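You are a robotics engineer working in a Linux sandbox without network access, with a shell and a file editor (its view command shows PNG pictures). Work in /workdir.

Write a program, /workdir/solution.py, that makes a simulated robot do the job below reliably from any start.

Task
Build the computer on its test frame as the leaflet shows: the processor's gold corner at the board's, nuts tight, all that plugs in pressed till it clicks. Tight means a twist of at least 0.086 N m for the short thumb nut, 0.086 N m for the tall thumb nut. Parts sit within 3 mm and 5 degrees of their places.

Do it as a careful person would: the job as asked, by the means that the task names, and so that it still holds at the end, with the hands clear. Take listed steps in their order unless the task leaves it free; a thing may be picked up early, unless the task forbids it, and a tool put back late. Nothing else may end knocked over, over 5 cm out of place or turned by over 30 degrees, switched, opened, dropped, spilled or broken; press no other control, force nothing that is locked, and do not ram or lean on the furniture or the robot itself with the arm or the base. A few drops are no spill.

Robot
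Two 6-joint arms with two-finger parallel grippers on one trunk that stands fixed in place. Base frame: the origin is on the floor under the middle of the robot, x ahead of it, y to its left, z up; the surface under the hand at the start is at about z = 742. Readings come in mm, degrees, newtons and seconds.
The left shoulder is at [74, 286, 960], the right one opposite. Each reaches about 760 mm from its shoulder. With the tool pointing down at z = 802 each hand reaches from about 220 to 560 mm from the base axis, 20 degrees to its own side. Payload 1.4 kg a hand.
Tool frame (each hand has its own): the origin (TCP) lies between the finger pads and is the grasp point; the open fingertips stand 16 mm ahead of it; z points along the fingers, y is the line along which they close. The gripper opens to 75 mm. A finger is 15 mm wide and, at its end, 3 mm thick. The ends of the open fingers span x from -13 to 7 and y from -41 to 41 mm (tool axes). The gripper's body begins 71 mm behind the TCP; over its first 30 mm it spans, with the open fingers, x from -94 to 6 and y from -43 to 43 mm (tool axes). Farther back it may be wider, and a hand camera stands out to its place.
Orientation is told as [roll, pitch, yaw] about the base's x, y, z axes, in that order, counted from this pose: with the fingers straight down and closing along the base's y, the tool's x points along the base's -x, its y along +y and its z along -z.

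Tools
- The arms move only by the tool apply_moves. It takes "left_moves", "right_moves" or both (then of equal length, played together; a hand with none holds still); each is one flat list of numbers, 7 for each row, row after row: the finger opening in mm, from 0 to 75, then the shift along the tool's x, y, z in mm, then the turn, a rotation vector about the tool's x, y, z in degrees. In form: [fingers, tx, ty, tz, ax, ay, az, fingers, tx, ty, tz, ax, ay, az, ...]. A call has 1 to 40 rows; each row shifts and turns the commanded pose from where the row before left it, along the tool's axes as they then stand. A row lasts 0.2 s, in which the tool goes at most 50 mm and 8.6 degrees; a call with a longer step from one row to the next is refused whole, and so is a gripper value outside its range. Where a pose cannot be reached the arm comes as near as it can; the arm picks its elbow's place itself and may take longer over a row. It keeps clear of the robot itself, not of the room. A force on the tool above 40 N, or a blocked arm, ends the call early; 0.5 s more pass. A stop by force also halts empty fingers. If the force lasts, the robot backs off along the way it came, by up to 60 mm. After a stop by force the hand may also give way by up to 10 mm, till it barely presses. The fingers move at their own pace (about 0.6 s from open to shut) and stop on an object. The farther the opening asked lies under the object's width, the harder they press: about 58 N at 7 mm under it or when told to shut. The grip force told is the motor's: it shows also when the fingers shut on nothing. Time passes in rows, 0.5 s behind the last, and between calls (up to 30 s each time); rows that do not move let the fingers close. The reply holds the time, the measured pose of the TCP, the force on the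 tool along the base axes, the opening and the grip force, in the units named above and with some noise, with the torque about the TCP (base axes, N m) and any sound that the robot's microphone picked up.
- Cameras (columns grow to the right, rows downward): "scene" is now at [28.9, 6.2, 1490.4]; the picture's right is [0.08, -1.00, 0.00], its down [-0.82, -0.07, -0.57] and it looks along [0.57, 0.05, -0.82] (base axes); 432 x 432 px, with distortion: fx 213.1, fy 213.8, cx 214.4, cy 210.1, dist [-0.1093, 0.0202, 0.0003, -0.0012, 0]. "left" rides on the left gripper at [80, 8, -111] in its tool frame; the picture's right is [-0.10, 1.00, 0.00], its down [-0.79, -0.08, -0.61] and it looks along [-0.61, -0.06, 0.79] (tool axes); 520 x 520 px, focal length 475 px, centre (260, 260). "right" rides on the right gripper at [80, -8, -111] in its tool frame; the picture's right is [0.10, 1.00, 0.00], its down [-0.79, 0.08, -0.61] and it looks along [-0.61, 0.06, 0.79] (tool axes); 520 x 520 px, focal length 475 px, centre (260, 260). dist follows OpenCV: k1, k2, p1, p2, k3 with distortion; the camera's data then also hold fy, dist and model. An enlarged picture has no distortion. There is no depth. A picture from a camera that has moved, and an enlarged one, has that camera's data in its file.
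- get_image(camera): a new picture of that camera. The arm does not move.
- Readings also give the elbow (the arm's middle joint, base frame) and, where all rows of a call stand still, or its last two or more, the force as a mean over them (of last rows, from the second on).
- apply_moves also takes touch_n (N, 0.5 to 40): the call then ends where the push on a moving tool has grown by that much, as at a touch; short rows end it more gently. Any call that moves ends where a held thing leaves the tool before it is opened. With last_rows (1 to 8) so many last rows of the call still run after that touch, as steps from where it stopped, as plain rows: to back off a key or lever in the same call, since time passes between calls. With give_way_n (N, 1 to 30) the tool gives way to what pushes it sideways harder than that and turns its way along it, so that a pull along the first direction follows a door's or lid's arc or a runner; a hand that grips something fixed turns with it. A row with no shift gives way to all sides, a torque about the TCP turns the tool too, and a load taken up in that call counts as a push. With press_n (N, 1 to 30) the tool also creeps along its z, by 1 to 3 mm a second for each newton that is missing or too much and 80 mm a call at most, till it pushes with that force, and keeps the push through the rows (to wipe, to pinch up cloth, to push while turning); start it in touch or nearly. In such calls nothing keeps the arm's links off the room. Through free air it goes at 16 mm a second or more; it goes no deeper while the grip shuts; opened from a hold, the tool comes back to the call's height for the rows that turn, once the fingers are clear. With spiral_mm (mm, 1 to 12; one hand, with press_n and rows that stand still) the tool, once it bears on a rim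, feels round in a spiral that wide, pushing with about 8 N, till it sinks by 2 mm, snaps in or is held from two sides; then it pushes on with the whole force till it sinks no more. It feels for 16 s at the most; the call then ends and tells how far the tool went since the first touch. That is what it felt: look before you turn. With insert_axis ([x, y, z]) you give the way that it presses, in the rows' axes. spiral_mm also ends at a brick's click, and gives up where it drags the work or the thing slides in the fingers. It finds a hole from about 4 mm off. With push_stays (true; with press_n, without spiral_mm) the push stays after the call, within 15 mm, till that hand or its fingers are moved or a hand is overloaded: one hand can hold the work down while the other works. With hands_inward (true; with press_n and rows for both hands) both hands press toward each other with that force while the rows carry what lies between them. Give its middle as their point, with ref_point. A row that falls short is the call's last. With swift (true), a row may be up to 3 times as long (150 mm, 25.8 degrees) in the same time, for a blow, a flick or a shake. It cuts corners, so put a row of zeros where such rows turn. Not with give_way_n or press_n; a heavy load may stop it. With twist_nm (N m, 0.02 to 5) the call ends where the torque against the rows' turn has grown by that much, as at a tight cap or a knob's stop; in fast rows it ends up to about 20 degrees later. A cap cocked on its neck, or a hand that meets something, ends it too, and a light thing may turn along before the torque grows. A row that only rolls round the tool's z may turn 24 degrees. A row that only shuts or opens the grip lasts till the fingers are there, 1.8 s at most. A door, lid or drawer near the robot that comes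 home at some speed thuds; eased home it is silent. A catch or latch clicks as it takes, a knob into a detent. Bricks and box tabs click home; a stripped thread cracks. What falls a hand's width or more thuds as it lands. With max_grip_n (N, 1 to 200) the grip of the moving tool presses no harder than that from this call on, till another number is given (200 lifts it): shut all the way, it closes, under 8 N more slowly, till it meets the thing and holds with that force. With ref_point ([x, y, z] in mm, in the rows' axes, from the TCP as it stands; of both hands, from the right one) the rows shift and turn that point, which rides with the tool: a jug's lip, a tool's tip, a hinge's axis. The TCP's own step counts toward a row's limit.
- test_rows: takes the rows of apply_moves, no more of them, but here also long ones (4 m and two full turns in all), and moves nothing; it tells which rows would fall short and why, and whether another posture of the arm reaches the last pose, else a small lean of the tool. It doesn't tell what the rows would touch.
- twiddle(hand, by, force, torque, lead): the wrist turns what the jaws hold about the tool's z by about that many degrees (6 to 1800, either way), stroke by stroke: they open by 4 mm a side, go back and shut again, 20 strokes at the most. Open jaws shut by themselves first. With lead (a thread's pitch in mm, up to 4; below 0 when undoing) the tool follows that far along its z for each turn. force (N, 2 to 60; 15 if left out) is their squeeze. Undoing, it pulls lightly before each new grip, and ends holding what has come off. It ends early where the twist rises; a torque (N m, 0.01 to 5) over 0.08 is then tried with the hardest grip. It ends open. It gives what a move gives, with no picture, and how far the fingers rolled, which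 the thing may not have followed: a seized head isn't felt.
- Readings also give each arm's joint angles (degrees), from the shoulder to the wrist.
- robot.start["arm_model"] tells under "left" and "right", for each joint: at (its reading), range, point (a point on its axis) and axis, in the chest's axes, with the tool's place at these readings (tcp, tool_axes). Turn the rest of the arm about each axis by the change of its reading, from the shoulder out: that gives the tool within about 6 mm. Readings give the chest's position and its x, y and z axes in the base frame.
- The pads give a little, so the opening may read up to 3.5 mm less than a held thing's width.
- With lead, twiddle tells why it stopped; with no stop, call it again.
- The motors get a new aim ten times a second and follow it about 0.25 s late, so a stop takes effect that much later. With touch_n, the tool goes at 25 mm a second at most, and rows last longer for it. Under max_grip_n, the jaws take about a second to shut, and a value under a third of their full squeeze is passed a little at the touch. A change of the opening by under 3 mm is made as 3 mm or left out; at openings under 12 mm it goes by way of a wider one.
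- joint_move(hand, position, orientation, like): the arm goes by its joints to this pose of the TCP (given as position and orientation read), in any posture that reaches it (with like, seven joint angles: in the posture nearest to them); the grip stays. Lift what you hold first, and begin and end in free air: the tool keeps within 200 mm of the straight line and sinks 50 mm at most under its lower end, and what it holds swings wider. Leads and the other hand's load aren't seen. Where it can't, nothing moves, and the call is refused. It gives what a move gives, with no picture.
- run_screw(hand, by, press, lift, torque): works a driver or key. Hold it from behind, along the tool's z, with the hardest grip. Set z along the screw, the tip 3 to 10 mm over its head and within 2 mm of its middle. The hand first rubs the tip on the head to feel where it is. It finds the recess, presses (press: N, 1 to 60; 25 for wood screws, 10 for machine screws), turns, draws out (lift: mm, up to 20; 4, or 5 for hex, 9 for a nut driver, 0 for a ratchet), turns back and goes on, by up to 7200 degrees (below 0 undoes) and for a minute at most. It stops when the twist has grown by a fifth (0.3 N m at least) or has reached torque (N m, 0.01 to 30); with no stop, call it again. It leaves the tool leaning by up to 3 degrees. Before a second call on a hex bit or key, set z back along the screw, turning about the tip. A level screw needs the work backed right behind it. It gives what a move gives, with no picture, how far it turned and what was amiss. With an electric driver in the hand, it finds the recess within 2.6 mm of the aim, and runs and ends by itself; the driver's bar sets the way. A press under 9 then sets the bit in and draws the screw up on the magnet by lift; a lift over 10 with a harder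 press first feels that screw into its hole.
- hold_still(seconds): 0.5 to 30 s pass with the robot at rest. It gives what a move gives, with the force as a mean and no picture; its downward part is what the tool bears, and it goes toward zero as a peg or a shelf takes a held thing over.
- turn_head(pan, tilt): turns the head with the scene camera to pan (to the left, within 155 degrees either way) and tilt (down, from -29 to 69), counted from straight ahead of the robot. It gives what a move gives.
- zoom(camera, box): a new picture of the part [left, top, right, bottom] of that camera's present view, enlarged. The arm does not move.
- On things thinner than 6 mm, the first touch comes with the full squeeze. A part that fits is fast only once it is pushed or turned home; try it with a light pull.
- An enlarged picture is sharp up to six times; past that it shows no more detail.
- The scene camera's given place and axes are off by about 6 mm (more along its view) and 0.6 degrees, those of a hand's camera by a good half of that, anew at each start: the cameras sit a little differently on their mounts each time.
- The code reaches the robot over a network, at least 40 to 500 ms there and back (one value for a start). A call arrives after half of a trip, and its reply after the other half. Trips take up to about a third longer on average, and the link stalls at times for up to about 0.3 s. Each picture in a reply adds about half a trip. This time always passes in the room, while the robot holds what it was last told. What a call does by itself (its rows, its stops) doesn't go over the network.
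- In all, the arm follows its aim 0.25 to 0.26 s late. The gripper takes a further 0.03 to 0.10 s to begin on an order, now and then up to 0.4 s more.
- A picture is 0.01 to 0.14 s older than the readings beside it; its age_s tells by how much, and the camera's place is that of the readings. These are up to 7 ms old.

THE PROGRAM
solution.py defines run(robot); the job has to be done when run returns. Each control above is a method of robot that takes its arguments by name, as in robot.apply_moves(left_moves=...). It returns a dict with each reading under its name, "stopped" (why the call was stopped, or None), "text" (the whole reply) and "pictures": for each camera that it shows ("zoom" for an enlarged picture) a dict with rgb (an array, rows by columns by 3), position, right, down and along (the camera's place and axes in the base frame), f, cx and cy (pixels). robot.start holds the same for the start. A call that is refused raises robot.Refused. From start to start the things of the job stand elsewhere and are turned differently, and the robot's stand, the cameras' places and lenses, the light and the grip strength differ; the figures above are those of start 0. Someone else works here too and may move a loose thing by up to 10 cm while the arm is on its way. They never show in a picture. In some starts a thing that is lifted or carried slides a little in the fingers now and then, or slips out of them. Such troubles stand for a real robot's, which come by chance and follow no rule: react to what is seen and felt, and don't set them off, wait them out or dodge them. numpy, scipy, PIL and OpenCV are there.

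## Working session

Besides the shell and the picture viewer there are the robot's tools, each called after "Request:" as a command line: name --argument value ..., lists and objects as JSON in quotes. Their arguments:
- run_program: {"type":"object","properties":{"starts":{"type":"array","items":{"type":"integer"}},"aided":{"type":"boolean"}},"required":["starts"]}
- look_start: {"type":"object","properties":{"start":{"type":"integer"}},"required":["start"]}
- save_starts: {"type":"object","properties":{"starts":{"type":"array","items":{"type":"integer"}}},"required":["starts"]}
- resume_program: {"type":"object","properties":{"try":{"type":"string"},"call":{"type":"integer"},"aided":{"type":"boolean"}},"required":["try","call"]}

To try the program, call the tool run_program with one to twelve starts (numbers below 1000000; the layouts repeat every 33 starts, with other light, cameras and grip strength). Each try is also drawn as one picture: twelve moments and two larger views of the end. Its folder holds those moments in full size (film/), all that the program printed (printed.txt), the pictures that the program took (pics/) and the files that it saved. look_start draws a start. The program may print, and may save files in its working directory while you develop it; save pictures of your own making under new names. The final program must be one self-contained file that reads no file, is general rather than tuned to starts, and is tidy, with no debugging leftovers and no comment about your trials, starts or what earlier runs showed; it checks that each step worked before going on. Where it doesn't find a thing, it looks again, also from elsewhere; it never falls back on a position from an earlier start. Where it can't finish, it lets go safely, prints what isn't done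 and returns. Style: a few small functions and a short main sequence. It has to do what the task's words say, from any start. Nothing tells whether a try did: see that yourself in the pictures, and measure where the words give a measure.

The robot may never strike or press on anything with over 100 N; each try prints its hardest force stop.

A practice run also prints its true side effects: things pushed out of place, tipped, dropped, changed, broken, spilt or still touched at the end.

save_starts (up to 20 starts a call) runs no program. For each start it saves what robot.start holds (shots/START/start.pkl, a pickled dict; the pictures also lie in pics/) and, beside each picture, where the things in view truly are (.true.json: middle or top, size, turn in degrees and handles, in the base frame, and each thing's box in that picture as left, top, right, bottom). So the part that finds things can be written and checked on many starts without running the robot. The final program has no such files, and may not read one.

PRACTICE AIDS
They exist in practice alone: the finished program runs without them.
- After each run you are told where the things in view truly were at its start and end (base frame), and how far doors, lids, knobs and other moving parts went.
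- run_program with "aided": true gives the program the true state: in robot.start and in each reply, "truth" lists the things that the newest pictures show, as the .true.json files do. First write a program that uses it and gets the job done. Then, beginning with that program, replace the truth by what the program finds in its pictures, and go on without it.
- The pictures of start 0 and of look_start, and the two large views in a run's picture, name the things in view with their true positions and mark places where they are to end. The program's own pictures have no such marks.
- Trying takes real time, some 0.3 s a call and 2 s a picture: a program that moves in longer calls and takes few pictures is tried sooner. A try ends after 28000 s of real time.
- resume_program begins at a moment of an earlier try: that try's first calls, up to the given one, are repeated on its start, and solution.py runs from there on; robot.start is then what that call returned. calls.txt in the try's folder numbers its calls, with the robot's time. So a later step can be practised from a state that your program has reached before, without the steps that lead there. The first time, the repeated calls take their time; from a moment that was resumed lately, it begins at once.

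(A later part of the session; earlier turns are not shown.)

View /tmp/m.png

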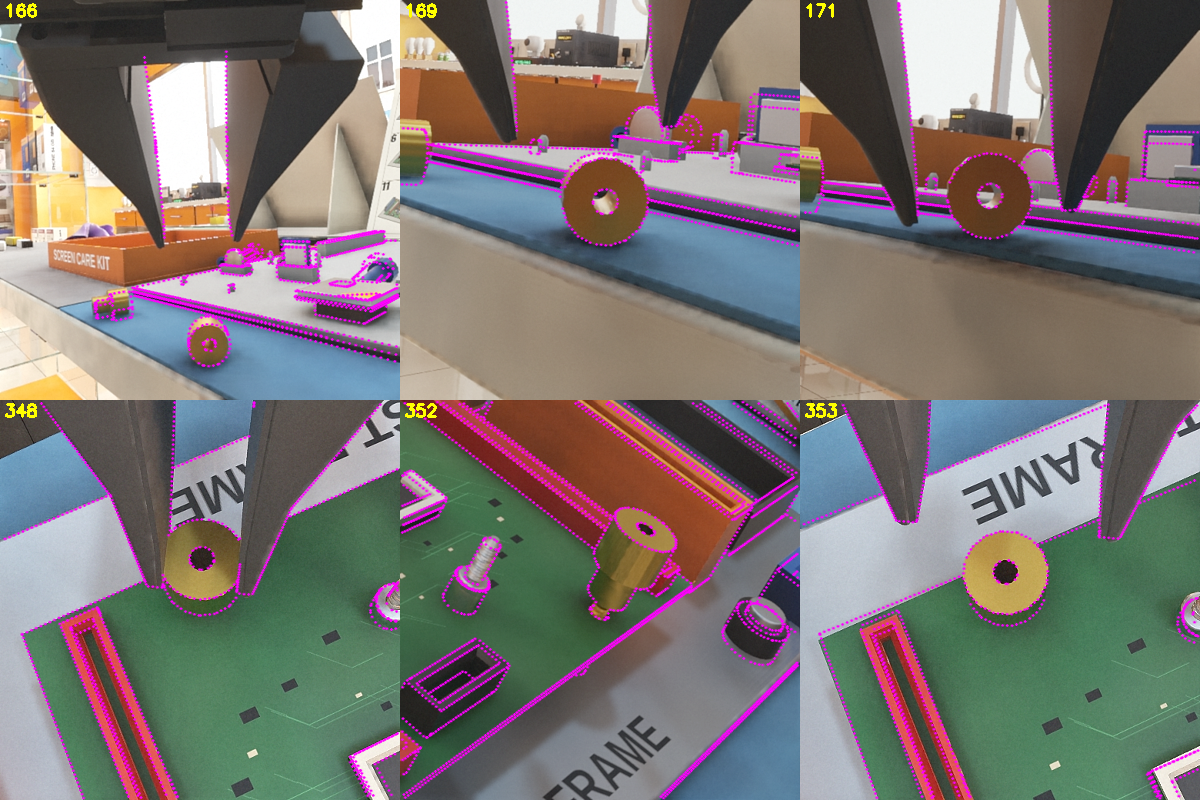

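```bash
cd /workdir && cp -r src exp/src_v3 && wc -l src/*.py && cat src/10_geom.py src/20_models.py
```

```text
   123 src/10_geom.py
    68 src/20_models.py
    84 src/25_parts.py
   203 src/30_vision.py
    56 src/40_kin.py
   198 src/50_world.py
   178 src/55_search.py
    67 src/57_room.py
   146 src/60_arm.py
   161 src/65_bench.py
    79 src/70_find.py
   242 src/75_plan.py
   281 src/80_skills.py
   144 src/85_fit.py
    69 src/90_main.py
  2099 total
"""Builds the computer on its test frame."""
import collections
import contextlib
import functools
import itertools
import re

import cv2
import numpy as np
from scipy.spatial import ConvexHull
from scipy.spatial.transform import Rotation

# ---------------------------------------------------------------- poses (4 x 4, mm and degrees)

inv, norm = np.linalg.inv, np.linalg.norm
X, Y, Z = np.eye(3)


def shift(x=0., y=0., z=0.):
    pose = np.eye(4)
    pose[:3, 3] = x, y, z
    return pose


def turn(x=0., y=0., z=0.):
    pose = np.eye(4)
    pose[:3, :3] = cv2.Rodrigues(np.radians([x, y, z]))[0]
    return pose


def turn_of(pose):
    return Rotation.from_matrix(pose[:3, :3]).as_rotvec(degrees=True)


def yaw_of(pose):
    return np.degrees(np.arctan2(pose[1, 0], pose[0, 0]))


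def tilt_of(pose):
    return np.degrees(np.arccos(np.clip(pose[2, 2], -1, 1)))


def apply(pose, points):
    return np.asarray(points, float) @ pose[:3, :3].T + pose[:3, 3]


def about(point, step):
    """The motion that turns by step[3:] about the point and shifts by step[:3]."""
    return shift(*(point + step[:3])) @ turn(*step[3:]) @ shift(*-point)


def step_to(a, b):
    """Shift and turn, in the outer axes, that lead from pose a to pose b."""
    return np.r_[b[:3, 3] - a[:3, 3], turn_of(b @ inv(a))]


def unit(v):
    return v / np.maximum(norm(v, axis=-1, keepdims=True), 1e-9)


# ---------------------------------------------------------------- shapes, made of convex solids

class Solid:
    def __init__(self, points, colour):
        self.points, self.colour = np.array(points, float), np.array(colour, float)
        self.box = np.array(list(itertools.product(*zip(self.points.min(0), self.points.max(0)))))
        hull = ConvexHull(self.points)
        self.planes = np.unique(hull.equations.round(5) + 0., axis=0)
        normal = hull.equations[:, :3]
        edges = [(np.delete(hull.simplices[f], k), normal[[f, g]]) for f, row in enumerate(hull.neighbors)
                 for k, g in enumerate(row) if f < g and normal[f] @ normal[g] < .9999]
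        self.edges, self.faces = map(np.array, zip(*edges))

    def moved(self, pose):
        return Solid(apply(pose, self.points), self.colour)


def block(x0, x1, y0, y1, z0, z1, colour):
    return [Solid(list(itertools.product((x0, x1), (y0, y1), (z0, z1))), colour)]


def box(x, y, width, depth, z0, z1, colour):
    return block(x - width / 2, x + width / 2, y - depth / 2, y + depth / 2, z0, z1, colour)


def rod(x, y, width, z0, z1, colour, top=None, sides=16):
    a = np.arange(sides) * 2 * np.pi / sides
    return [Solid([(x + d / 2 * np.cos(t), y + d / 2 * np.sin(t), z)
                   for d, z in ((width, z0), (top or width, z1)) for t in a], colour)]


def pin(x, y, width, z0, z1, colour):
    return rod(x, y, width, z0, z1 - width / 4, colour) + rod(x, y, width, z1 - width / 4, z1, colour, width / 2)


def slot(x, y, width, depth, z0, z1, wall, colour):
    return sum((box(x + s * (width - wall) / 2, y, wall, depth, z0, z1, colour)
                + box(x, y + s * (depth - wall) / 2, width - 2 * wall, wall, z0, z1, colour) for s in (-1, 1)), [])


def plate(outline, z0, z1, colour):
    return [Solid([(x, y, z) for z in (z0, z1) for x, y in outline], colour)]


def dots(solids, spacing):
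    """Points spread over the edges and faces of a shape."""
    found = []
    for solid in solids:
        for corners in solid.points[ConvexHull(solid.points).simplices]:
            n = int(norm(corners - corners[[1, 2, 0]], axis=1).max() / spacing * 1.5) + 1
            found += [np.array([(i, j, n - i - j) for i in range(n + 1) for j in range(n + 1 - i)]) @ corners / n]
    found = np.concatenate(found)
    corners = np.concatenate([solid.points for solid in solids])
    return np.r_[corners, found[np.unique(np.round(found / spacing), axis=0, return_index=True)[1]]]


def distance_to(solids, points):
    """How far the points are from a shape, at least; negative inside it."""
    return np.min([(points @ s.planes[:, :3].T + s.planes[:, 3]).max(-1) for s in solids], 0)


def placed(pose, solids):
    return [solid.moved(pose) for solid in solids]


# ---------------------------------------------------------------- the things (x to the right, y to the back, as on the leaflet)

GREEN, RED, WHITE, BLACK, BLUE = (45, 105, 60), (175, 40, 35), (225, 222, 212), (42, 42, 44), (40, 75, 160)
STEEL, BRASS, ORANGE, YELLOW = (165, 170, 175), (175, 140, 50), (215, 115, 40), (230, 205, 45)
GREY, MAT, SHADE, MIRROR = (185, 185, 187), (85, 140, 185), (9, 9, 9), (60, 95, 70)
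DARK, COPPER, ZINC, TEAL, NAVY = (62, 64, 70), (205, 135, 60), (150, 152, 155), (65, 130, 135), (45, 60, 120)

HOLES = (-75.1, 75.3), (75.2, 75.3), (-63.1, -77), (45.1, -77)
SOCKET = shift(12, -11.7)
BOARD_SHAPE = (box(0, 0, 170, 170, -1.7, 0, GREEN) + sum((rod(x, y, 4.9, -1, .05, BLACK) for x, y in HOLES), [])
         + block(-42, 58, 60.4, 84.4, 0, 32.3, MIRROR) + block(-42, 58, 60.4, 84.4, 32.3, 32.8, STEEL)
         + slot(-46.1, -11.8, 8.3, 140, 0, 6, 1.7, RED) + slot(72.2, -11.8, 8.3, 140, 0, 6, 1.7, RED)
         + slot(-78.2, -7.8, 8.3, 90, 0, 7.9, 1.7, WHITE) + slot(-22, 40.3, 28.3, 7.8, 0, 6.9, 1.6, BLUE)
         + slot(-18, -73.9, 26.1, 9.1, 0, 6.9, 1.6, BLACK)
         + rod(46.1, 42.3, 10.2, 0, 1.8, WHITE) + rod(46.1, 42.3, 2.7, 1.8, 7, BRASS)
         + plate([(-20.2, -28.4), (-20.2, -44), (-4.6, -44)], 0, .1, YELLOW)
         + sum((rod(-33.1, y, 5.9, 0, 6.4, MIRROR) + rod(-33.1, y, 5.9, 6.4, 6.7, GREY) for y in (-19.8, -10.8, -1.8, 7.2)), [])
         + placed(SOCKET, box(0, 0, 44.7, 44.7, 0, 2.7, BLACK))
         + sum((placed(SOCKET @ turn(0, 0, a), box(0, 20.8, 44.7, 3.1, 2.7, 5.3, WHITE)
                       + box(20.8, 15.1, 3.1, 8.3, 2.7, 5.3, WHITE) + box(-20.8, 15.1, 3.1, 8.3, 2.7, 5.3, WHITE)
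                       + rod(0, 45, 8, 0, 6.5, MIRROR) + rod(0, 45, 8, 6.5, 6.8, STEEL) + rod(0, 45, 4, 6.8, 16.5, GREY))
                for a in (0, 180)), []))

BOARD_SEAT = shift(-38.6, 4.7, 15.6)
FRAME = (box(0, 0, 307, 219.7, -3, 0, (150, 150, 158))
         + placed(BOARD_SEAT, sum((rod(x, y, 8.4, -15.6, -1.7, BRASS) + pin(x, y, 3.9, -1.7, top, BRASS)
                                   for (x, y), top in zip(HOLES, (7.3, 3, 3, 7.3))), []))
         + sum((rod(x, 100.1, 10.6, 0, 12.4, BRASS) + pin(x, 100.1, 5.9, 12.4, 19.5, BRASS) for x in (-144, 144)), [])
         + slot(78.1, -37.1, 14.1, 77.3, 0, 25.3, 1.8, ORANGE) + slot(78.1, 47.1, 14.1, 77.3, 0, 25.3, 1.8, ORANGE)
         + slot(128.1, 5.1, 47.6, 157.6, 0, 14.3, 3.2, (20, 20, 20)) + slot(102.1, -97.3, 22.7, 14.7, 0, 12, 4, BLUE)
         + rod(68, -97.3, 15.7, 0, 8.3, BLACK) + rod(68, -97.3, 10.8, 8.3, 9.7, GREY))


def tray(x0, x1, y0, y1):
    return block(x0, x1, y0, y1, -3, 0, GREY) + block(x0 + 1, x1 - 1, y0 + 1, y1 - 1, -6, -3, BLACK)


LEFT_TRAY = (tray(-100, 100, -260, 90) + box(-55, 0, 10, 140, 0, 14, ZINC) + box(55, 0, 10, 140, 0, 14, ZINC)
             + rod(55, -172, 3, 0, 4.6, ZINC, sides=8) + box(55, -230, 24, 24, 0, 8, ZINC)
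             + sum((rod(x, -125, 3.6, 0, 10.6, ZINC, sides=8) + rod(x, -230, 3.6, 0, 4.7, ZINC, sides=8) for x in (-75, -25)), [])
             + slot(55, -122, 19, 11.5, 0, 11, 2, ZINC) + slot(-10, -178, 29, 8, 0, 10.6, 2, ZINC)
             + slot(-70, -178, 27, 10.2, 0, 7, 2, ZINC))
RIGHT_TRAY = (tray(-20, 190, -175, 195) + slot(90, 0, 21.5, 137, 0, 24, 2, ZINC)
              + sum((slot(x, 0, 12.8, 139.8, 0, 18, 2, ZINC) + slot(x * 45 / 42, 145, 13.9, 77, 0, 20, 2, ZINC) for x in (0, 42)), []))

# The mat in the base's axes, from its front left corner, and the room to keep out of beside and behind it.
TABLE_TOP, MAT_WIDTH, MAT_DEPTH = 742, 821, 448
TABLE = (block(0, 600, -MAT_WIDTH, 0, -20, 0, MAT) + block(0, 600, 0, 400, -20, 0, (140, 140, 150))
         + block(62, 400, 20, 400, 0, 33, ORANGE) + block(MAT_DEPTH + 39, 650, -MAT_WIDTH, 400, 0, 200, WHITE)
         + sum((block(MAT_DEPTH + d, 600, -415, 30, 0, 1.7 * d + 25, WHITE) for d in (0, 15, 30, 45)), []))

CHEST_FRONT = 168
CHEST = block(0, CHEST_FRONT, -420, 420, 795, 852, DARK) + rod(60, 300, 110, 852, 1000, DARK) + rod(60, -300, 110, 852, 1000, DARK)
TIP = 16.3
_LEVELS = [[(x, y, z) for x in xs for y in ys] for z, xs, ys in (
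    (13.7, (-6, 6), (0, 2.9)), (-11.7, (-27.3, 5.6), (.6, 7.6)), (-51, (-65.5, 6.4), (3.4, 23.3)), (-70, (-84, 9), (3.4, 23.3)))]
FINGER = [Solid(a + b, SHADE) for a, b in zip(_LEVELS, _LEVELS[1:])]
FINGERS = FINGER, placed(np.diag([1., -1, 1, 1]), FINGER)
PALM = block(-94, 11, -60, 60, -100, -70, SHADE)
WRIST = rod(-44, 0, 70, -200, -100, SHADE, sides=8) + block(0, 96, -22, 22, -128, -97, SHADE)
MOUNT = {'left': shift(80.05, 8.1, -111.3) @ turn(-28.48, -31.42, 91.8),
         'right': shift(80.35, -8.15, -111.75) @ turn(-30.56, -27.75, 81.11)}


def gripper(pose, gap):
    return [(FINGERS[0], pose @ shift(y=gap / 2)), (FINGERS[1], pose @ shift(y=-gap / 2)), (PALM, pose)]
```

```bash
cd /workdir && cat src/25_parts.py src/57_room.py
```

```text
class Kind:
    """A kind of part, with its origin under its middle.

    folds: how many turns about its z leave it as it is. pinches: where it can be taken, as (point, closing axis, width).
    rests: the poses in which it can lie on a level top. entry: how far above its seat it first touches.
    clicks: whether it plugs in. twins: the turns after which only its colours tell that it has been turned. weight: in N."""

    def __init__(self, name, solids, folds, pinches, rests, entry, clicks=True, twins=(), weight=0.):
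        self.name, self.solids, self.pinches, self.entry = name, solids, pinches, entry
        self.clicks, self.twins, self.weight = clicks, twins, weight
        self.turns = np.array([turn(z=a) for a in np.arange(folds) * 360 / folds])
        self.points = np.concatenate([solid.points for solid in solids])
        self.dots, self.sole = dots(solids, 6), self.points[self.points[:, 2] < self.points[:, 2].min() + .3]
        corners = self.points[ConvexHull(self.points).vertices]
        self.feet = np.r_[corners[::len(corners) // 24 + 1], self.dots[::len(self.dots) // 30 + 1]]
        self.middle, self.size = (self.points.min(0) + self.points.max(0)) / 2, norm(np.ptp(self.points, axis=0))
        self.ups = np.concatenate([(rest @ self.turns)[:, 2, :3] for rest in [UP, *rests]])
        self.rests = [shift(*-apply(rest, self.middle)[:2], -apply(rest, self.points)[:, 2].min()) @ rest for rest in rests]

    def within(self, points):
        low, high = points.min(0), points.max(0)
        near = [solid for solid in self.solids if (solid.box[0] < high).all() and (solid.box[-1] > low).all()]
        return distance_to(near or self.solids[:1], points) < 0


def nut(name, height, lean, entry, colour):
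    solids = rod(0, 0, 10, 0, height - 11, colour) + rod(0, 0, 16, height - 11, height, colour) + rod(0, 0, 4.6, -.1, height + .1, BLACK)
    pinches = [((0, 0, height - 5), Y, 16)] + [((0, 0, z), Y, 10) for z in (.5, 11, 20) if z < height - 11]
    return Kind(name, solids, 24, pinches, [UP, turn(y=90 - lean), OVER], entry, False)


UP, OVER, FLAT, FLIPPED = turn(), turn(y=180), turn(y=90), turn(y=-90)
BOARD = Kind('main board', BOARD_SHAPE, 1, [((8, 72.4, 22), Y, 24), ((12, -11.7, 3.2), Y, 44.7), ((12, 3.4, 3.2), X, 44.7)],
             [UP], 6.6, False, weight=3.7)
NUTS = SHORT_NUT, TALL_NUT = nut('short thumb nut', 20, 0, 7.1, BRASS), nut('tall thumb nut', 42, 5, 6.4, BLUE)
PROCESSOR = Kind('processor', box(0, 0, 37.6, 37.6, 0, 1, GREEN) + box(0, 0, 36, 36, 1, 4, GREY) + box(7, 7, 10.2, 10.2, 4, 4.1, (115, 115, 118))
                 + plate([(-17, -17), (-17, -2.8), (-2.8, -17)], 4, 4.1, YELLOW),
                 1, [((0, 0, z), axis, 37) for z in (1.6, 2.4) for axis in (X, Y)], [UP, OVER], 2.4, False, [turn(z=a) for a in (90, 180, 270)])
BEEPER = Kind('beeper', rod(0, 0, 12, 0, 16, BLACK) + rod(0, 0, 9, 16, 16.1, WHITE), 24, [((0, 0, z), Y, 12) for z in (10, 1)],
              [UP, FLAT, OVER], 5.2, twins=[shift(z=16) @ OVER])
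CARD = Kind('wireless card', box(0, 0, 1.7, 22, 0, 7, BRASS) + box(0, 0, 1.7, 22, 7, 28, BLUE) + box(0, 0, 3.3, 18, 10.7, 23.8, GREY),
            2, [((0, 0, 20), X, 3.3), ((0, 0, 20), Y, 22)], [FLAT], 6)
CELL = Kind('coin cell', placed(shift(z=10) @ turn(y=90), rod(0, 0, 20, -1.6, 1.6, GREY, sides=20)),
            2, [((0, 0, 14), X, 3.2), ((0, 0, 10), Y, 20)], [FLAT], 6)
MEMORY = Kind('memory module', box(0, 0, 1.3, 132.2, 0, 7, BRASS) + box(0, 0, 5.9, 132.2, 7, 34, RED) + box(0, 0, 5.9, 120, 34, 37, WHITE),
              2, [((0, y, 28), X, 5.9) for y in (0, -45, 45)] + [((0, y, 18.5), Z, 37) for y in (-40, 40)], [FLAT], 5)
COOLER = Kind('finned cooler', box(0, 0, 15.8, 105.7, 0, 2.2, COPPER) + box(0, 0, 58, 58, 3, 27.7, STEEL)
              + sum((rod(0, 45 * s, 5.5, 0, 2.3, DARK) + rod(25 * s, 25 * s, 3, 27.7, 34.5, GREY, sides=8) for s in (-1, 1)), []),
              2, [((*off * np.cross(axis, Z)[:2], 17), axis, 58) for axis in (X, Y) for off in (0, -18, 18)], [UP], 8.5, False)
FAN = Kind('cooler fan', box(0, 0, 60, 60, 0, 15, BLACK) + rod(0, 0, 54, -.05, 15.05, (150, 80, 35), sides=20) + rod(0, 0, 25, 1, 15.1, ORANGE)
           + sum((rod(x, y, 5, -.1, 15.1, SHADE, sides=8) for x in (-25.2, 25.2) for y in (-25.2, 25.2)), []),
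           4, [((0, y, 8), X, 60) for y in (0, -20, 20)], [UP], 6.8)
GRAPHICS = Kind('graphics card', box(0, 0, 1.8, 130.4, 8, 69, NAVY) + block(-13.6, -.9, -60.3, 60.3, 10, 66.6, DARK)
                + box(0, 0, 1.7, 84, 0, 8, BRASS) + box(-7.35, 0, 4.2, 99, 66.6, 66.7, (100, 180, 235)),
                1, [((-6.35, y, 56), X, 14.5) for y in (0, -40, 40)] + [((-6.35, y, 38.5), Z, 60) for y in (-53, 53)], [FLAT, FLIPPED], 7, weight=1.5)
SUPPLY = Kind('power supply', box(0, 0, 40, 150, 0, 81, DARK), 2, [((0, y, 66), X, 40) for y in (0, -45, 45)], [UP], 14.3, False, weight=5.8)
DRIVE = Kind('solid state drive', box(0, 0, 6.8, 70, 0, 100, BLACK) + box(0, 0, 7, 57, 41, 55, GREY) + box(0, 0, 7, 57, 55, 92, TEAL),
             2, [((0, 0, z), X, 7) for z in (86, 50)] + [((0, 0, 60), Y, 70)], [FLAT], 25.3)
AERIAL = Kind('aerial', rod(0, 0, 12, 0, 21, BLACK) + rod(0, 0, 12, 21, 108, BLACK, 7.6),
              24, [((0, 0, z), Y, 13 - z / 20) for z in (95, 65, 35)], [turn(y=91)], 5.6)
STICK = Kind('boot stick', box(0, 0, 4.5, 12, 0, 13, STEEL) + box(0, 0, 8, 17.3, 13, 50, YELLOW),
             2, [((0, 0, z), axis, width) for z in (41, 22) for axis, width in ((X, 8), (Y, 17.3))], [FLAT], 10)
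POSTS = [(*apply(BOARD_SEAT, (x, y, 0))[:2], 6) for x, y in HOLES] + [(x, 100.1, 6) for x in (-144, 144)]
TEST_FRAME = Kind('test frame', FRAME, 1, [(post, axis, 8.5 + 2 * (post[1] > 100)) for post in POSTS for axis in (X, Y)]
                  + [((78.1, y, 16), X, 14.1) for y in (-50, 60)], [UP], 0, False)

# Where the parts stand on the trays.
LEFT_HOMES = [(BOARD, shift(z=15.7)), (PROCESSOR, shift(55, -230, 8) @ turn(z=90)), (STICK, shift(55, -122) @ turn(z=90)),
              (CARD, shift(-10, -178) @ turn(z=90)), (CELL, shift(-70, -178) @ turn(z=90))]
RIGHT_HOMES = [(MEMORY, shift()), (MEMORY, shift(42)), (GRAPHICS, shift(96.6)), (DRIVE, shift(0, 145)), (DRIVE, shift(45, 145)),
               (AERIAL, shift(105, 160)), (AERIAL, shift(160, 160))]
STRAYS = [SUPPLY, FAN, COOLER, TALL_NUT, TALL_NUT, SHORT_NUT, SHORT_NUT, BEEPER]

# The leaflet's steps: each part, whether it goes on the board or on the frame, and its seat there.
STEPS = [(BOARD, False, BOARD_SEAT), *[(SHORT_NUT, False, BOARD_SEAT @ shift(*HOLES[k])) for k in (0, 3)],
         (PROCESSOR, True, SOCKET @ shift(z=3.4)), (BEEPER, True, shift(46.1, 42.3, 1.8)),
         (CARD, True, shift(-22, 40.3, 1) @ turn(z=90)), (CELL, True, shift(-18, -73.9, 1) @ turn(z=90)),
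         (MEMORY, True, shift(-46.1, -11.8, 1)), (MEMORY, True, shift(72.2, -11.8, 1)), (COOLER, True, SOCKET @ shift(z=8)),
         (TALL_NUT, True, SOCKET @ shift(0, 45, 10.2)), (TALL_NUT, True, SOCKET @ shift(0, -45, 10.2)),
         (FAN, True, SOCKET @ shift(z=35.5)), (GRAPHICS, True, shift(-78.2, -7.8, 1)), (SUPPLY, False, shift(128.1, 5.1)),
         (DRIVE, False, shift(78.1, 47.1)), (DRIVE, False, shift(78.1, -37.1)), (STICK, False, shift(102.1, -97.3, 2) @ turn(z=90)),
         (AERIAL, False, shift(-144, 100.1, 12.4)), (AERIAL, False, shift(144, 100.1, 12.4))]


# ---------------------------------------------------------------- room to move

FINGER_DOTS = [dots(FINGER[:1] + block(-7, 7, 0, 3, 12, TIP, SHADE), 4), dots(FINGER[1:2], 10), dots(FINGER[2:], 20)]
PALM_DOTS, BODY_DOTS, WRIST_MIDDLE = dots(PALM, 12), dots(PALM + WRIST, 22), np.array([-44, 0, -100])


def opening_for(width):
    return float(np.clip(width + 11, 15, 75))


def hand_dots(gap):
    """Points on the gripper in three groups, from the fingertips back."""
    tips, middle, roots = (np.r_[p + gap / 2 * Y, p * [1, -1, 1] - gap / 2 * Y] for p in FINGER_DOTS)
    return tips, middle, np.r_[roots, BODY_DOTS]


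def apart(first, second):
    """For pairs of tool poses, each given with its arm's shoulder, about how near the middles of the two arms come."""
    spines = []
    for shoulder, poses in (first, second):
        points = [poses[..., :3, :] @ (*WRIST_MIDDLE - back * Z, 1) for back in (0, 35, 70, 140)]
        elbow = .6 * shoulder + .4 * points[2] + 190 * Z
        spines.append(np.stack(points + [points[3] + part * (elbow - points[3]) for part in (.25, .5, .75, 1)], -2))
    return norm(spines[0][..., None, :] - spines[1][..., None, :, :], axis=-1).min((-1, -2))


class Heights:
    """The height of everything on the table, as a map; whatever clears it can also be lifted straight up."""

    CORNER, CELL, SHAPE = np.array([0, -800]), 1.25, (680, 1280)

    def __init__(self, bodies):
        self.maps = {0: np.full(self.SHAPE, TABLE_TOP - 30, np.float32)}
        for points in sorted((apply(pose, s.points) for solids, pose in bodies for s in solids), key=lambda p: p[:, 2].max()):
            corners = cv2.convexHull(np.int32((points[:, :2] - self.CORNER)[:, ::-1] / self.CELL * 16))
            cv2.fillConvexPoly(self.maps[0], corners, float(points[:, 2].max()), shift=4)

    def at(self, points, margin=0):
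        """The greatest height within the margin of each point; with a margin below 0, the least."""
        if margin not in self.maps:
            disc = cv2.getStructuringElement(cv2.MORPH_ELLIPSE, (2 * round(abs(margin) / self.CELL) + 1,) * 2)
            self.maps[margin] = (cv2.dilate if margin > 0 else cv2.erode)(self.maps[0], disc)
        cells = np.clip((points[..., :2] - self.CORNER) / self.CELL + .5, 0, np.array(self.SHAPE) - 1).astype(int)
        return self.maps[margin][cells[..., 0], cells[..., 1]]

    def headroom(self, poses, points, margin):
        """For each pose, how far the points, taken that much wider, are above everything."""
        moved = np.float32(points) @ np.float32(poses[:, :3, :3]).transpose(0, 2, 1) + np.float32(poses[:, None, :3, 3])
        return (moved[..., 2] - self.at(moved, margin)).min(1)

    def sight(self, points, eyes):
        """Points on the lines of sight from some points to each of many eyes, and the share of the lines that is blocked."""
        lines = points[:, None] + unit(eyes - points.mean(0))[:, None, None] * np.arange(12, 200, 4)[:, None]
        return lines, (self.at(lines, 2) > lines[..., 2]).any(2).mean(1)

    def squeeze(self, poses, gap):
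        """For each pose, a cost for how little room the gripper has there; infinite where it would touch."""
        cost = np.zeros(len(poses))
        for points, margins, least in zip(hand_dots(gap), ((1.3, 4), (4, 9), (9, 18)), (.4, 2, 4)):
            free = np.flatnonzero(np.isfinite(cost))
            room = self.headroom(poses[free], points, margins[0])
            cost[free] += np.where(room < least, np.inf, least / np.maximum(room, least))
            free = free[room >= least]
            cost[free] += .7 * (self.headroom(poses[free], points, margins[1]) < 0)
        return cost
```

```bash
cd /workdir && cat src/75_plan.py
```

```text
# ---------------------------------------------------------------- choosing how to hold and carry a part

PAD = grid(-4.5, 5, -9, TIP - 1, 1.5)[:, [0, 2, 1]]
Hold = collections.namedtuple('Hold', 'arm tool width')  # the tool's pose is in the part's axes
Way = collections.namedtuple('Way', 'cost holds goal meeting', defaults=(None, None, None))


@functools.cache
def holds(kind):
    """The ways to hold a kind of part: the tool's poses in the part's axes, the widths there and how poor each hold is."""
    found = []
    for point, axis, width in kind.pinches:
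        fingers = np.concatenate(hand_dots(width + 1.5)[:2] + (PALM_DOTS,))
        for angle, way, bite in itertools.product(range(0, 360, 5), (1, -1), (0, 2, 4, 7, 11)):
            along = apply(turn(*axis * angle), np.roll(axis, 1))
            if (kind.ups @ along).min() > -.5:
                continue
            pose = shift(*(point - (TIP - bite) * along))
            pose[:3, :3] = np.c_[np.cross(way * axis, along), way * axis, along]
            touch = apply(pose, PAD)[np.all([kind.within(apply(pose, PAD + s * (width / 2 - .8) * Y)) for s in (1, -1)], 0)]
            if len(touch) > 3 and not kind.within(apply(pose, fingers)).any():
                found.append((pose, width, 10 / len(touch) + 100 / len(touch) ** 2 + bite / 40 + norm((touch.mean(0) - kind.middle)[:2]) / 40))
    return tuple(map(np.array, zip(*found)))


def reach_cost(arm, poses, heights, gaps):
    """The cost of having the tool at each of these poses, and of lifting it from there."""
    cost = 3 * (1 + poses[:, 2, 2]) + np.maximum(*(strain(arm.joints_at(shift(z=z) @ poses)) for z in (0, 50)))
    for gap in gaps:
        cost[cost < 6] += heights.squeeze(poses[cost < 6], gap) / len(gaps)
    return np.where(cost < 6, cost, np.inf)


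def fitting_cost(arm, kind, seat, poses, heights):
    """The cost of fitting a part with the tool in each of these poses: for a poor view of its foot and for a poor push."""
    cameras, foot = poses @ arm.camera.local, seat[:3, 3] + (kind.entry + 2) * Z
    sight = unit(foot - cameras[:, :3, 3])
    cost = (1.5 * heights.sight(foot[None], cameras[:, :3, 3])[1] + 1.5 * ((sight * cameras[:, :3, 2]).sum(1) < .9)
            + (.3 - norm(sight[:, :2], axis=1)).clip(0) * kind.middle[2] / 5)
    if not kind.clicks:
        return cost
    joints = arm.joints_at(poses)
    give = lead(arm.side, joints, -27 * Z, foot)
    aims = chain(arm.side, joints + give)[0]
    body = distance_to(CHEST, BODY_DOTS[::3] @ aims[:, :3, :3].transpose(0, 2, 1) + aims[:, None, :3, 3]).min(1)
    return (cost + ((abs(give).max(1) - 10).clip(0) / 3) ** 2 + strain(joints + give).clip(max=4) + (8 - body).clip(0, 16) / 4
            + norm((poses @ np.r_[0, 0, TIP - 4, 1] - seat[:, 3])[:, :2], axis=1) / 30)


def options(arm, kind, tools, widths, pose, heights, seated=False):
    """For each hold, the cost of having the part in this pose with it, and the turn of the part that suits it best."""
    poses = pose @ kind.turns[:, None] @ tools
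    askew = abs(poses[..., 2, 1])
    upright, cost = (poses[..., 2, 2] < -.5) & (askew < (.3 if len(kind.turns) > 4 else .6)), np.full(poses.shape[:2], np.inf)
    for width in np.unique(widths):
        chosen = upright & (widths == width)
        cost[chosen] = reach_cost(arm, poses[chosen], heights, (opening_for(width), width)) + 5 * askew[chosen]
    if seated and np.isfinite(cost).any():
        cost[np.isfinite(cost)] += fitting_cost(arm, kind, pose, poses[np.isfinite(cost)], heights)
    return cost.min(0), kind.turns[cost.argmin(0)]


def clearance(first, first_gap, second, second_gap, every=1):
    """For pairs of tool poses, how far the two grippers are from each other; less for their bodies than for their tips."""
    room = np.inf
    for step, gap, other_gap in ((inv(first) @ second, second_gap, first_gap), (inv(second) @ first, first_gap, second_gap)):
        for points, spare in zip(hand_dots(gap), (0, 3, 10)):
            moved = np.float32(points[::every]) @ np.float32(step[:, :3, :3]).transpose(0, 2, 1) + np.float32(step[:, None, :3, 3])
            moved[..., 1] = abs(moved[..., 1])
            room = np.minimum(room, np.minimum(distance_to(PALM + WRIST, moved), distance_to(FINGER, moved - other_gap / 2 * Y)).min(1) - spare)
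    return room


def meeting_for(giver, taker, kind, heights):
    """The cost and the part's pose for passing it from one hold to the other."""
    poses = np.tile(np.eye(4), (4000, 1, 1))
    poses[:, :3, :3] = Rotation.random(len(poses), 0).as_matrix()
    poses[:, :3, 3] = np.random.default_rng(0).uniform((340, -60, 880), (440, 60, 950), (len(poses), 3)) - poses[:, :3, :3] @ kind.middle
    cost = (1 - poses[:, 2, 2]) * norm(kind.middle) / 40
    for hold in (giver, taker):
        tools = poses @ hold.tool
        inward = -tools[:, 1, 2] * SIDE[hold.arm.side]
        cost += np.where(inward > .3, 1 - inward + tools[:, 2, 2].clip(0) * 2, np.inf)
        for back in (0, 100):
            cost += strain(hold.arm.joints_at(tools @ shift(z=-back))) / 2
            free = np.flatnonzero(cost < 6)
            cost[free[heights.headroom(tools[free] @ shift(z=-back), BODY_DOTS, 18) < 25]] = np.inf
    cost += np.where(apart(*((hold.arm.shoulder, poses @ hold.tool) for hold in (giver, taker))) > 140, 0, np.inf)
    return (cost.min(), poses[cost.argmin()]) if cost.min() < 6 else (np.inf, None)


class Planner:
    """Finds the best way to bring one part to a pose: in one hand, from hand to hand, or by setting it down on the way.

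    After trouble, its liking for the holds varies at random, and it tires of the hold that a hand may already have."""

    def __init__(self, bench, part, seat=None):
        self.bench, self.part, self.kind, self.heights, self.known = bench, part, part.kind, bench.heights(part, *bench.arms), {}
        self.start, self.seat, (self.tools, self.widths, self.poor) = part.pose(), seat, holds(part.kind)
        whim = np.random.default_rng(bench.attempt).normal(size=(3, 4)) * (1.5, 1.5, 1.5, .05)
        self.poor = self.poor + .5 * min(bench.attempt, 3) * (1 + np.sin((self.tools[:, :3] * whim).sum((1, 2))))
        if part.holder():
            self.tools, self.widths = np.r_[self.tools, [inv(part.local) @ shift(z=-1.5)]], np.r_[self.widths, part.holder().gap + 1]
            self.poor = np.r_[self.poor, 0]

    def options(self, arm, pose):
        key, last = (arm, pose.tobytes()), np.arange(len(self.tools)) == len(holds(self.kind)[0])
        if pose is self.start and self.part.holder():
            return np.where(last & (arm is self.part.holder()), 0, np.inf), np.tile(UP, (len(last), 1, 1))
            cost, turns = options(arm, self.kind, self.tools, self.widths, pose, self.heights, pose is self.seat)
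            self.known[key] = cost + self.poor / 2 + last * (pose is self.seat) * 12 * (self.bench.attempt % 2 == 0), turns

    def direct(self, start, goal):
        ways = []
        for arm in self.bench.arms:
            (first, taken), (second, left) = self.options(arm, start), self.options(arm, goal)
            k = (first + second).argmin()
            ways.append(Way(first[k] + second[k], [Hold(arm, taken[k] @ self.tools[k], self.widths[k])], goal @ left[k] @ inv(taken[k])))
        return min(ways, key=lambda way: way.cost)

    def passed(self, start, goal, giver, taker):
        tools, widths, poor, random = self.tools, self.widths, self.poor, np.random.default_rng(0)
        (first, taken), (second, left) = self.options(giver, start), self.options(taker, goal)
        if not np.isfinite(first.min() + second.min()):
            return Way(np.inf)
        a, b = (random.choice(len(tools), 60000, p=np.exp(-c) / np.exp(-c).sum()) for c in (first, second))
        turns = self.kind.turns[random.integers(len(self.kind.turns), size=len(a))]
        mine, yours = taken[a] @ tools[a], turns @ tools[b]
        roomy = ((mine[:, :3, 2] * yours[:, :3, 2]).sum(1) < .6) & (norm((mine - yours) @ (*WRIST_MIDDLE, 1), axis=1) > 145)
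        cost = np.where(roomy & (roomy.cumsum() <= 3000), 2 + first[a] + second[b] + (poor[a] + poor[b]) / 2, np.inf)
        for every, spare in ((9, (0, 0)), (1, (0, 11)), (1, (11, 0))):
            best = np.argsort(cost)[:3000 if every > 1 else 150]
            best, before, cost = best[np.isfinite(cost[best])], cost, np.full(len(a), np.inf)
            for gaps in set(zip(widths[a[best]], widths[b[best]])):
                k = best[(widths[a[best]] == gaps[0]) & (widths[b[best]] == gaps[1])]
                room = clearance(mine[k], gaps[0] + spare[0], yours[k], gaps[1] + spare[1], every)
                cost[k] = before[k] + np.where(room > 2, 2 / room.clip(2), np.inf)
        ways = [Way(np.inf)]
        for k in np.argsort(cost)[:min(6, np.isfinite(cost).sum())]:
            pair = Hold(giver, mine[k], widths[a[k]]), Hold(taker, yours[k], widths[b[k]])
            more, meeting = meeting_for(*pair, self.kind, self.heights)
            ways.append(Way(cost[k] + more / 2, pair, goal @ left[b[k]] @ inv(turns[k]), meeting))
        return min(ways, key=lambda way: way.cost)

    def leg(self, start, goal, bound=np.inf):
        way = self.direct(start, goal)
        for giver, taker in itertools.permutations(self.bench.arms if self.kind.weight < 3 else (), 2):
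            if self.options(giver, start)[0].min() + self.options(taker, goal)[0].min() + 4 < min(way.cost, bound):
                way = min(way, self.passed(start, goal, giver, taker), key=lambda way: way.cost)
        return way

    def rests(self, kept_free=()):
        """Poses on the mat or a tray in which the part could be set down, with room round it."""
        kind, (x, y, _) = self.kind, self.bench.table.place()
        heights = Heights(self.bench.world.bodies([self.part, *self.bench.arms]) + [
            (block(-160, 160, -116, 116, 0, 9, BLACK), pose) for pose in (self.bench.frame.pose(), *kept_free)])
        places = grid(max(x + 35, 230), x + MAT_DEPTH, y - MAT_WIDTH + 35, y, 8)
        places[:, 2] = heights.at(places)
        places = places[(places[:, 2] - heights.at(places, -min(np.ptp(kind.points[:, :2]) / 2 + 8, 24)) < 1) & (places[:, 2] < TABLE_TOP + 9)]
        far = np.sort([norm((places - arm.shoulder)[:, :2], axis=1) for arm in self.bench.arms], 0)
        for rest in kind.rests:
            for angle in np.arange(0, 360 / len(kind.turns) if abs(rest[2, 2]) > .9 else 360, 45):
                points = apply(turn(z=angle) @ rest, kind.dots) * [1, 1, 0]
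                points = points[np.unique(points // 10, axis=0, return_index=True)[1]]
                cost = (far[0] - 420).clip(0) / 60 + (far[1] - 520).clip(0) / 200 + (300 - places[:, 0]).clip(0) / 60
                for margin, over, price in ((10, 1, np.inf), (18, 8, 1), (35, 15, 1), (60, 30, 1)):
                    cost += np.where(heights.at(places[:, None] + points, margin).max(1) > places[:, 2] + over, price, 0)
                for _ in range(4):
                    if np.isfinite(cost).any():
                        place = places[cost.argmin()]
                        cost[norm(places - place, axis=1) < 80] = np.inf
                        yield shift(*place) @ turn(z=angle) @ rest

    def to_seat(self):
        """The way to the seat or, if that is better, to a resting place from which the seat is easily reached."""
        start, seat, arms = self.start, self.seat, self.bench.arms
        best = self.leg(start, seat)
        if best.cost > 10 and min(self.options(arm, seat)[0].min() for arm in arms) + 5 < best.cost:
            for rest in sorted(self.rests(), key=lambda rest: sum(
                    min(self.direct(*ends).cost, 7 + min(self.options(arm, rest)[0].min() for arm in arms)) for ends in ((start, rest), (rest, seat))))[:8]:
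                first = self.leg(start, rest, best.cost - 4)
                cost = first.cost + 2 + (self.leg(rest, seat, best.cost - first.cost - 2).cost if first.cost + 4 < best.cost else np.inf)
                best = first._replace(cost=cost) if cost < best.cost else best
        if not np.isfinite(best.cost):
            raise Trouble(f'no way is free to take the {self.part.name} to its seat')
        return best

    def to_rest(self, kept_free=()):
        """The way to a resting place."""
        rests = list(self.rests(kept_free))
        best = min((self.direct(self.start, rest) for rest in rests), key=lambda way: way.cost, default=Way(np.inf))
        for rest in rests:
            best = best if np.isfinite(best.cost) else self.leg(self.start, rest)
        if not np.isfinite(best.cost):
            raise Trouble(f'there is no place for the {self.part.name}')
        return best


def swept(bench, part, moves):
    """Whether the frame would touch a part if it were drawn by each of these moves."""
    points = apply(part.pose(), part.kind.dots[::5]) - moves[:, None, None] * np.linspace(.1, 1, 7)[:, None, None]
    return (abs(apply(inv(bench.frame.pose()), points)[..., :2]) < (162, 118)).all(-1).any((1, 2))


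def best_move(bench):
    """How to draw the frame, past the trays, so that the hands reach its seats best."""
    frame, (front, _, _) = bench.frame.pose(), bench.table.place()
    seats = np.array([apply(frame @ BOARD_SEAT if on_board else frame, seat[:3, 3]) for _, on_board, seat in STEPS])
    weights = np.array([3 if kind in NUTS else 1 for kind, _, _ in STEPS])
    trays = Heights([body for tray in bench.trays for body in tray.bodies()])
    moves = np.r_[[0 * Z], grid(-260, 1, -120, 121, 6)]
    way = apply(frame, dots(FRAME[:1], 10)) + moves[:, None, None] * np.linspace(.2, 1, 5)[:, None, None]
    blocked = ((trays.at(way, 5) > TABLE_TOP).sum((1, 2)) + 9 * (way[:, -1, :, 0].min(1) < front + 3)
               + 1.5 * sum(swept(bench, part, moves) for part in bench.parts if part.solids and not part.parent))
    moved = seats + moves[:, None]
    far = np.min([norm((moved - arm.shoulder)[..., :2], axis=2) for arm in bench.arms], 0)
    cost = (((far - 440).clip(0) ** 2 + 3 * (275 - moved[..., 0]).clip(0) ** 2) @ weights / 2000
            + norm(moves, axis=1) / 200 + moves.any(1) * (3 + 5 * blocked))
    return moves[cost.argmin()]


def handles(bench, move):
    """A hold on the frame for each hand, on either side of the line along which it is to move."""
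    (tools, widths, _), frame, costs = holds(TEST_FRAME), bench.frame.pose(), []
    heights = Heights(bench.world.bodies([bench.frame, *bench.arms]) + [(FRAME[:1], pose) for pose in (frame, shift(*move) @ frame)])
    for arm in bench.arms:
        aside = apply(frame, tools[:, :3, 3] + TIP * tools[:, :3, 2]) - frame[:3, 3]
        aside = aside @ unit(np.cross(move, Z)) * SIDE[arm.side]
        cost = sum(options(arm, TEST_FRAME, tools, widths, shift(*part * move) @ frame, heights)[0] for part in (0, 1)) + 100 / aside.clip(1)
        depth = tools[:, 2, 3] + TIP * tools[:, 2, 2]
        whim = np.random.default_rng(bench.attempt).random(len(tools)) * bench.attempt
        costs.append(cost + abs(depth - np.where(widths > 12, 12, 7)) / 4 + whim)
    a, b = (np.ravel(k) for k in np.meshgrid(*(np.argsort(cost)[:60] for cost in costs)))
    cost = costs[0][a] + costs[1][b] + np.where(clearance(tools[a], 26, tools[b], 26, 5) > 12, 0, np.inf)
    cost += (190 - apart(*((arm.shoulder, shift(*move) @ frame @ tools[k]) for arm, k in zip(bench.arms, (a, b))))).clip(0) / 8
    if not np.isfinite(cost.min()):
        raise Trouble('the hands cannot take hold of the frame')
    return [Hold(arm, tools[k[cost.argmin()]], widths[k[cost.argmin()]]) for arm, k in zip(bench.arms, (a, b))]
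```

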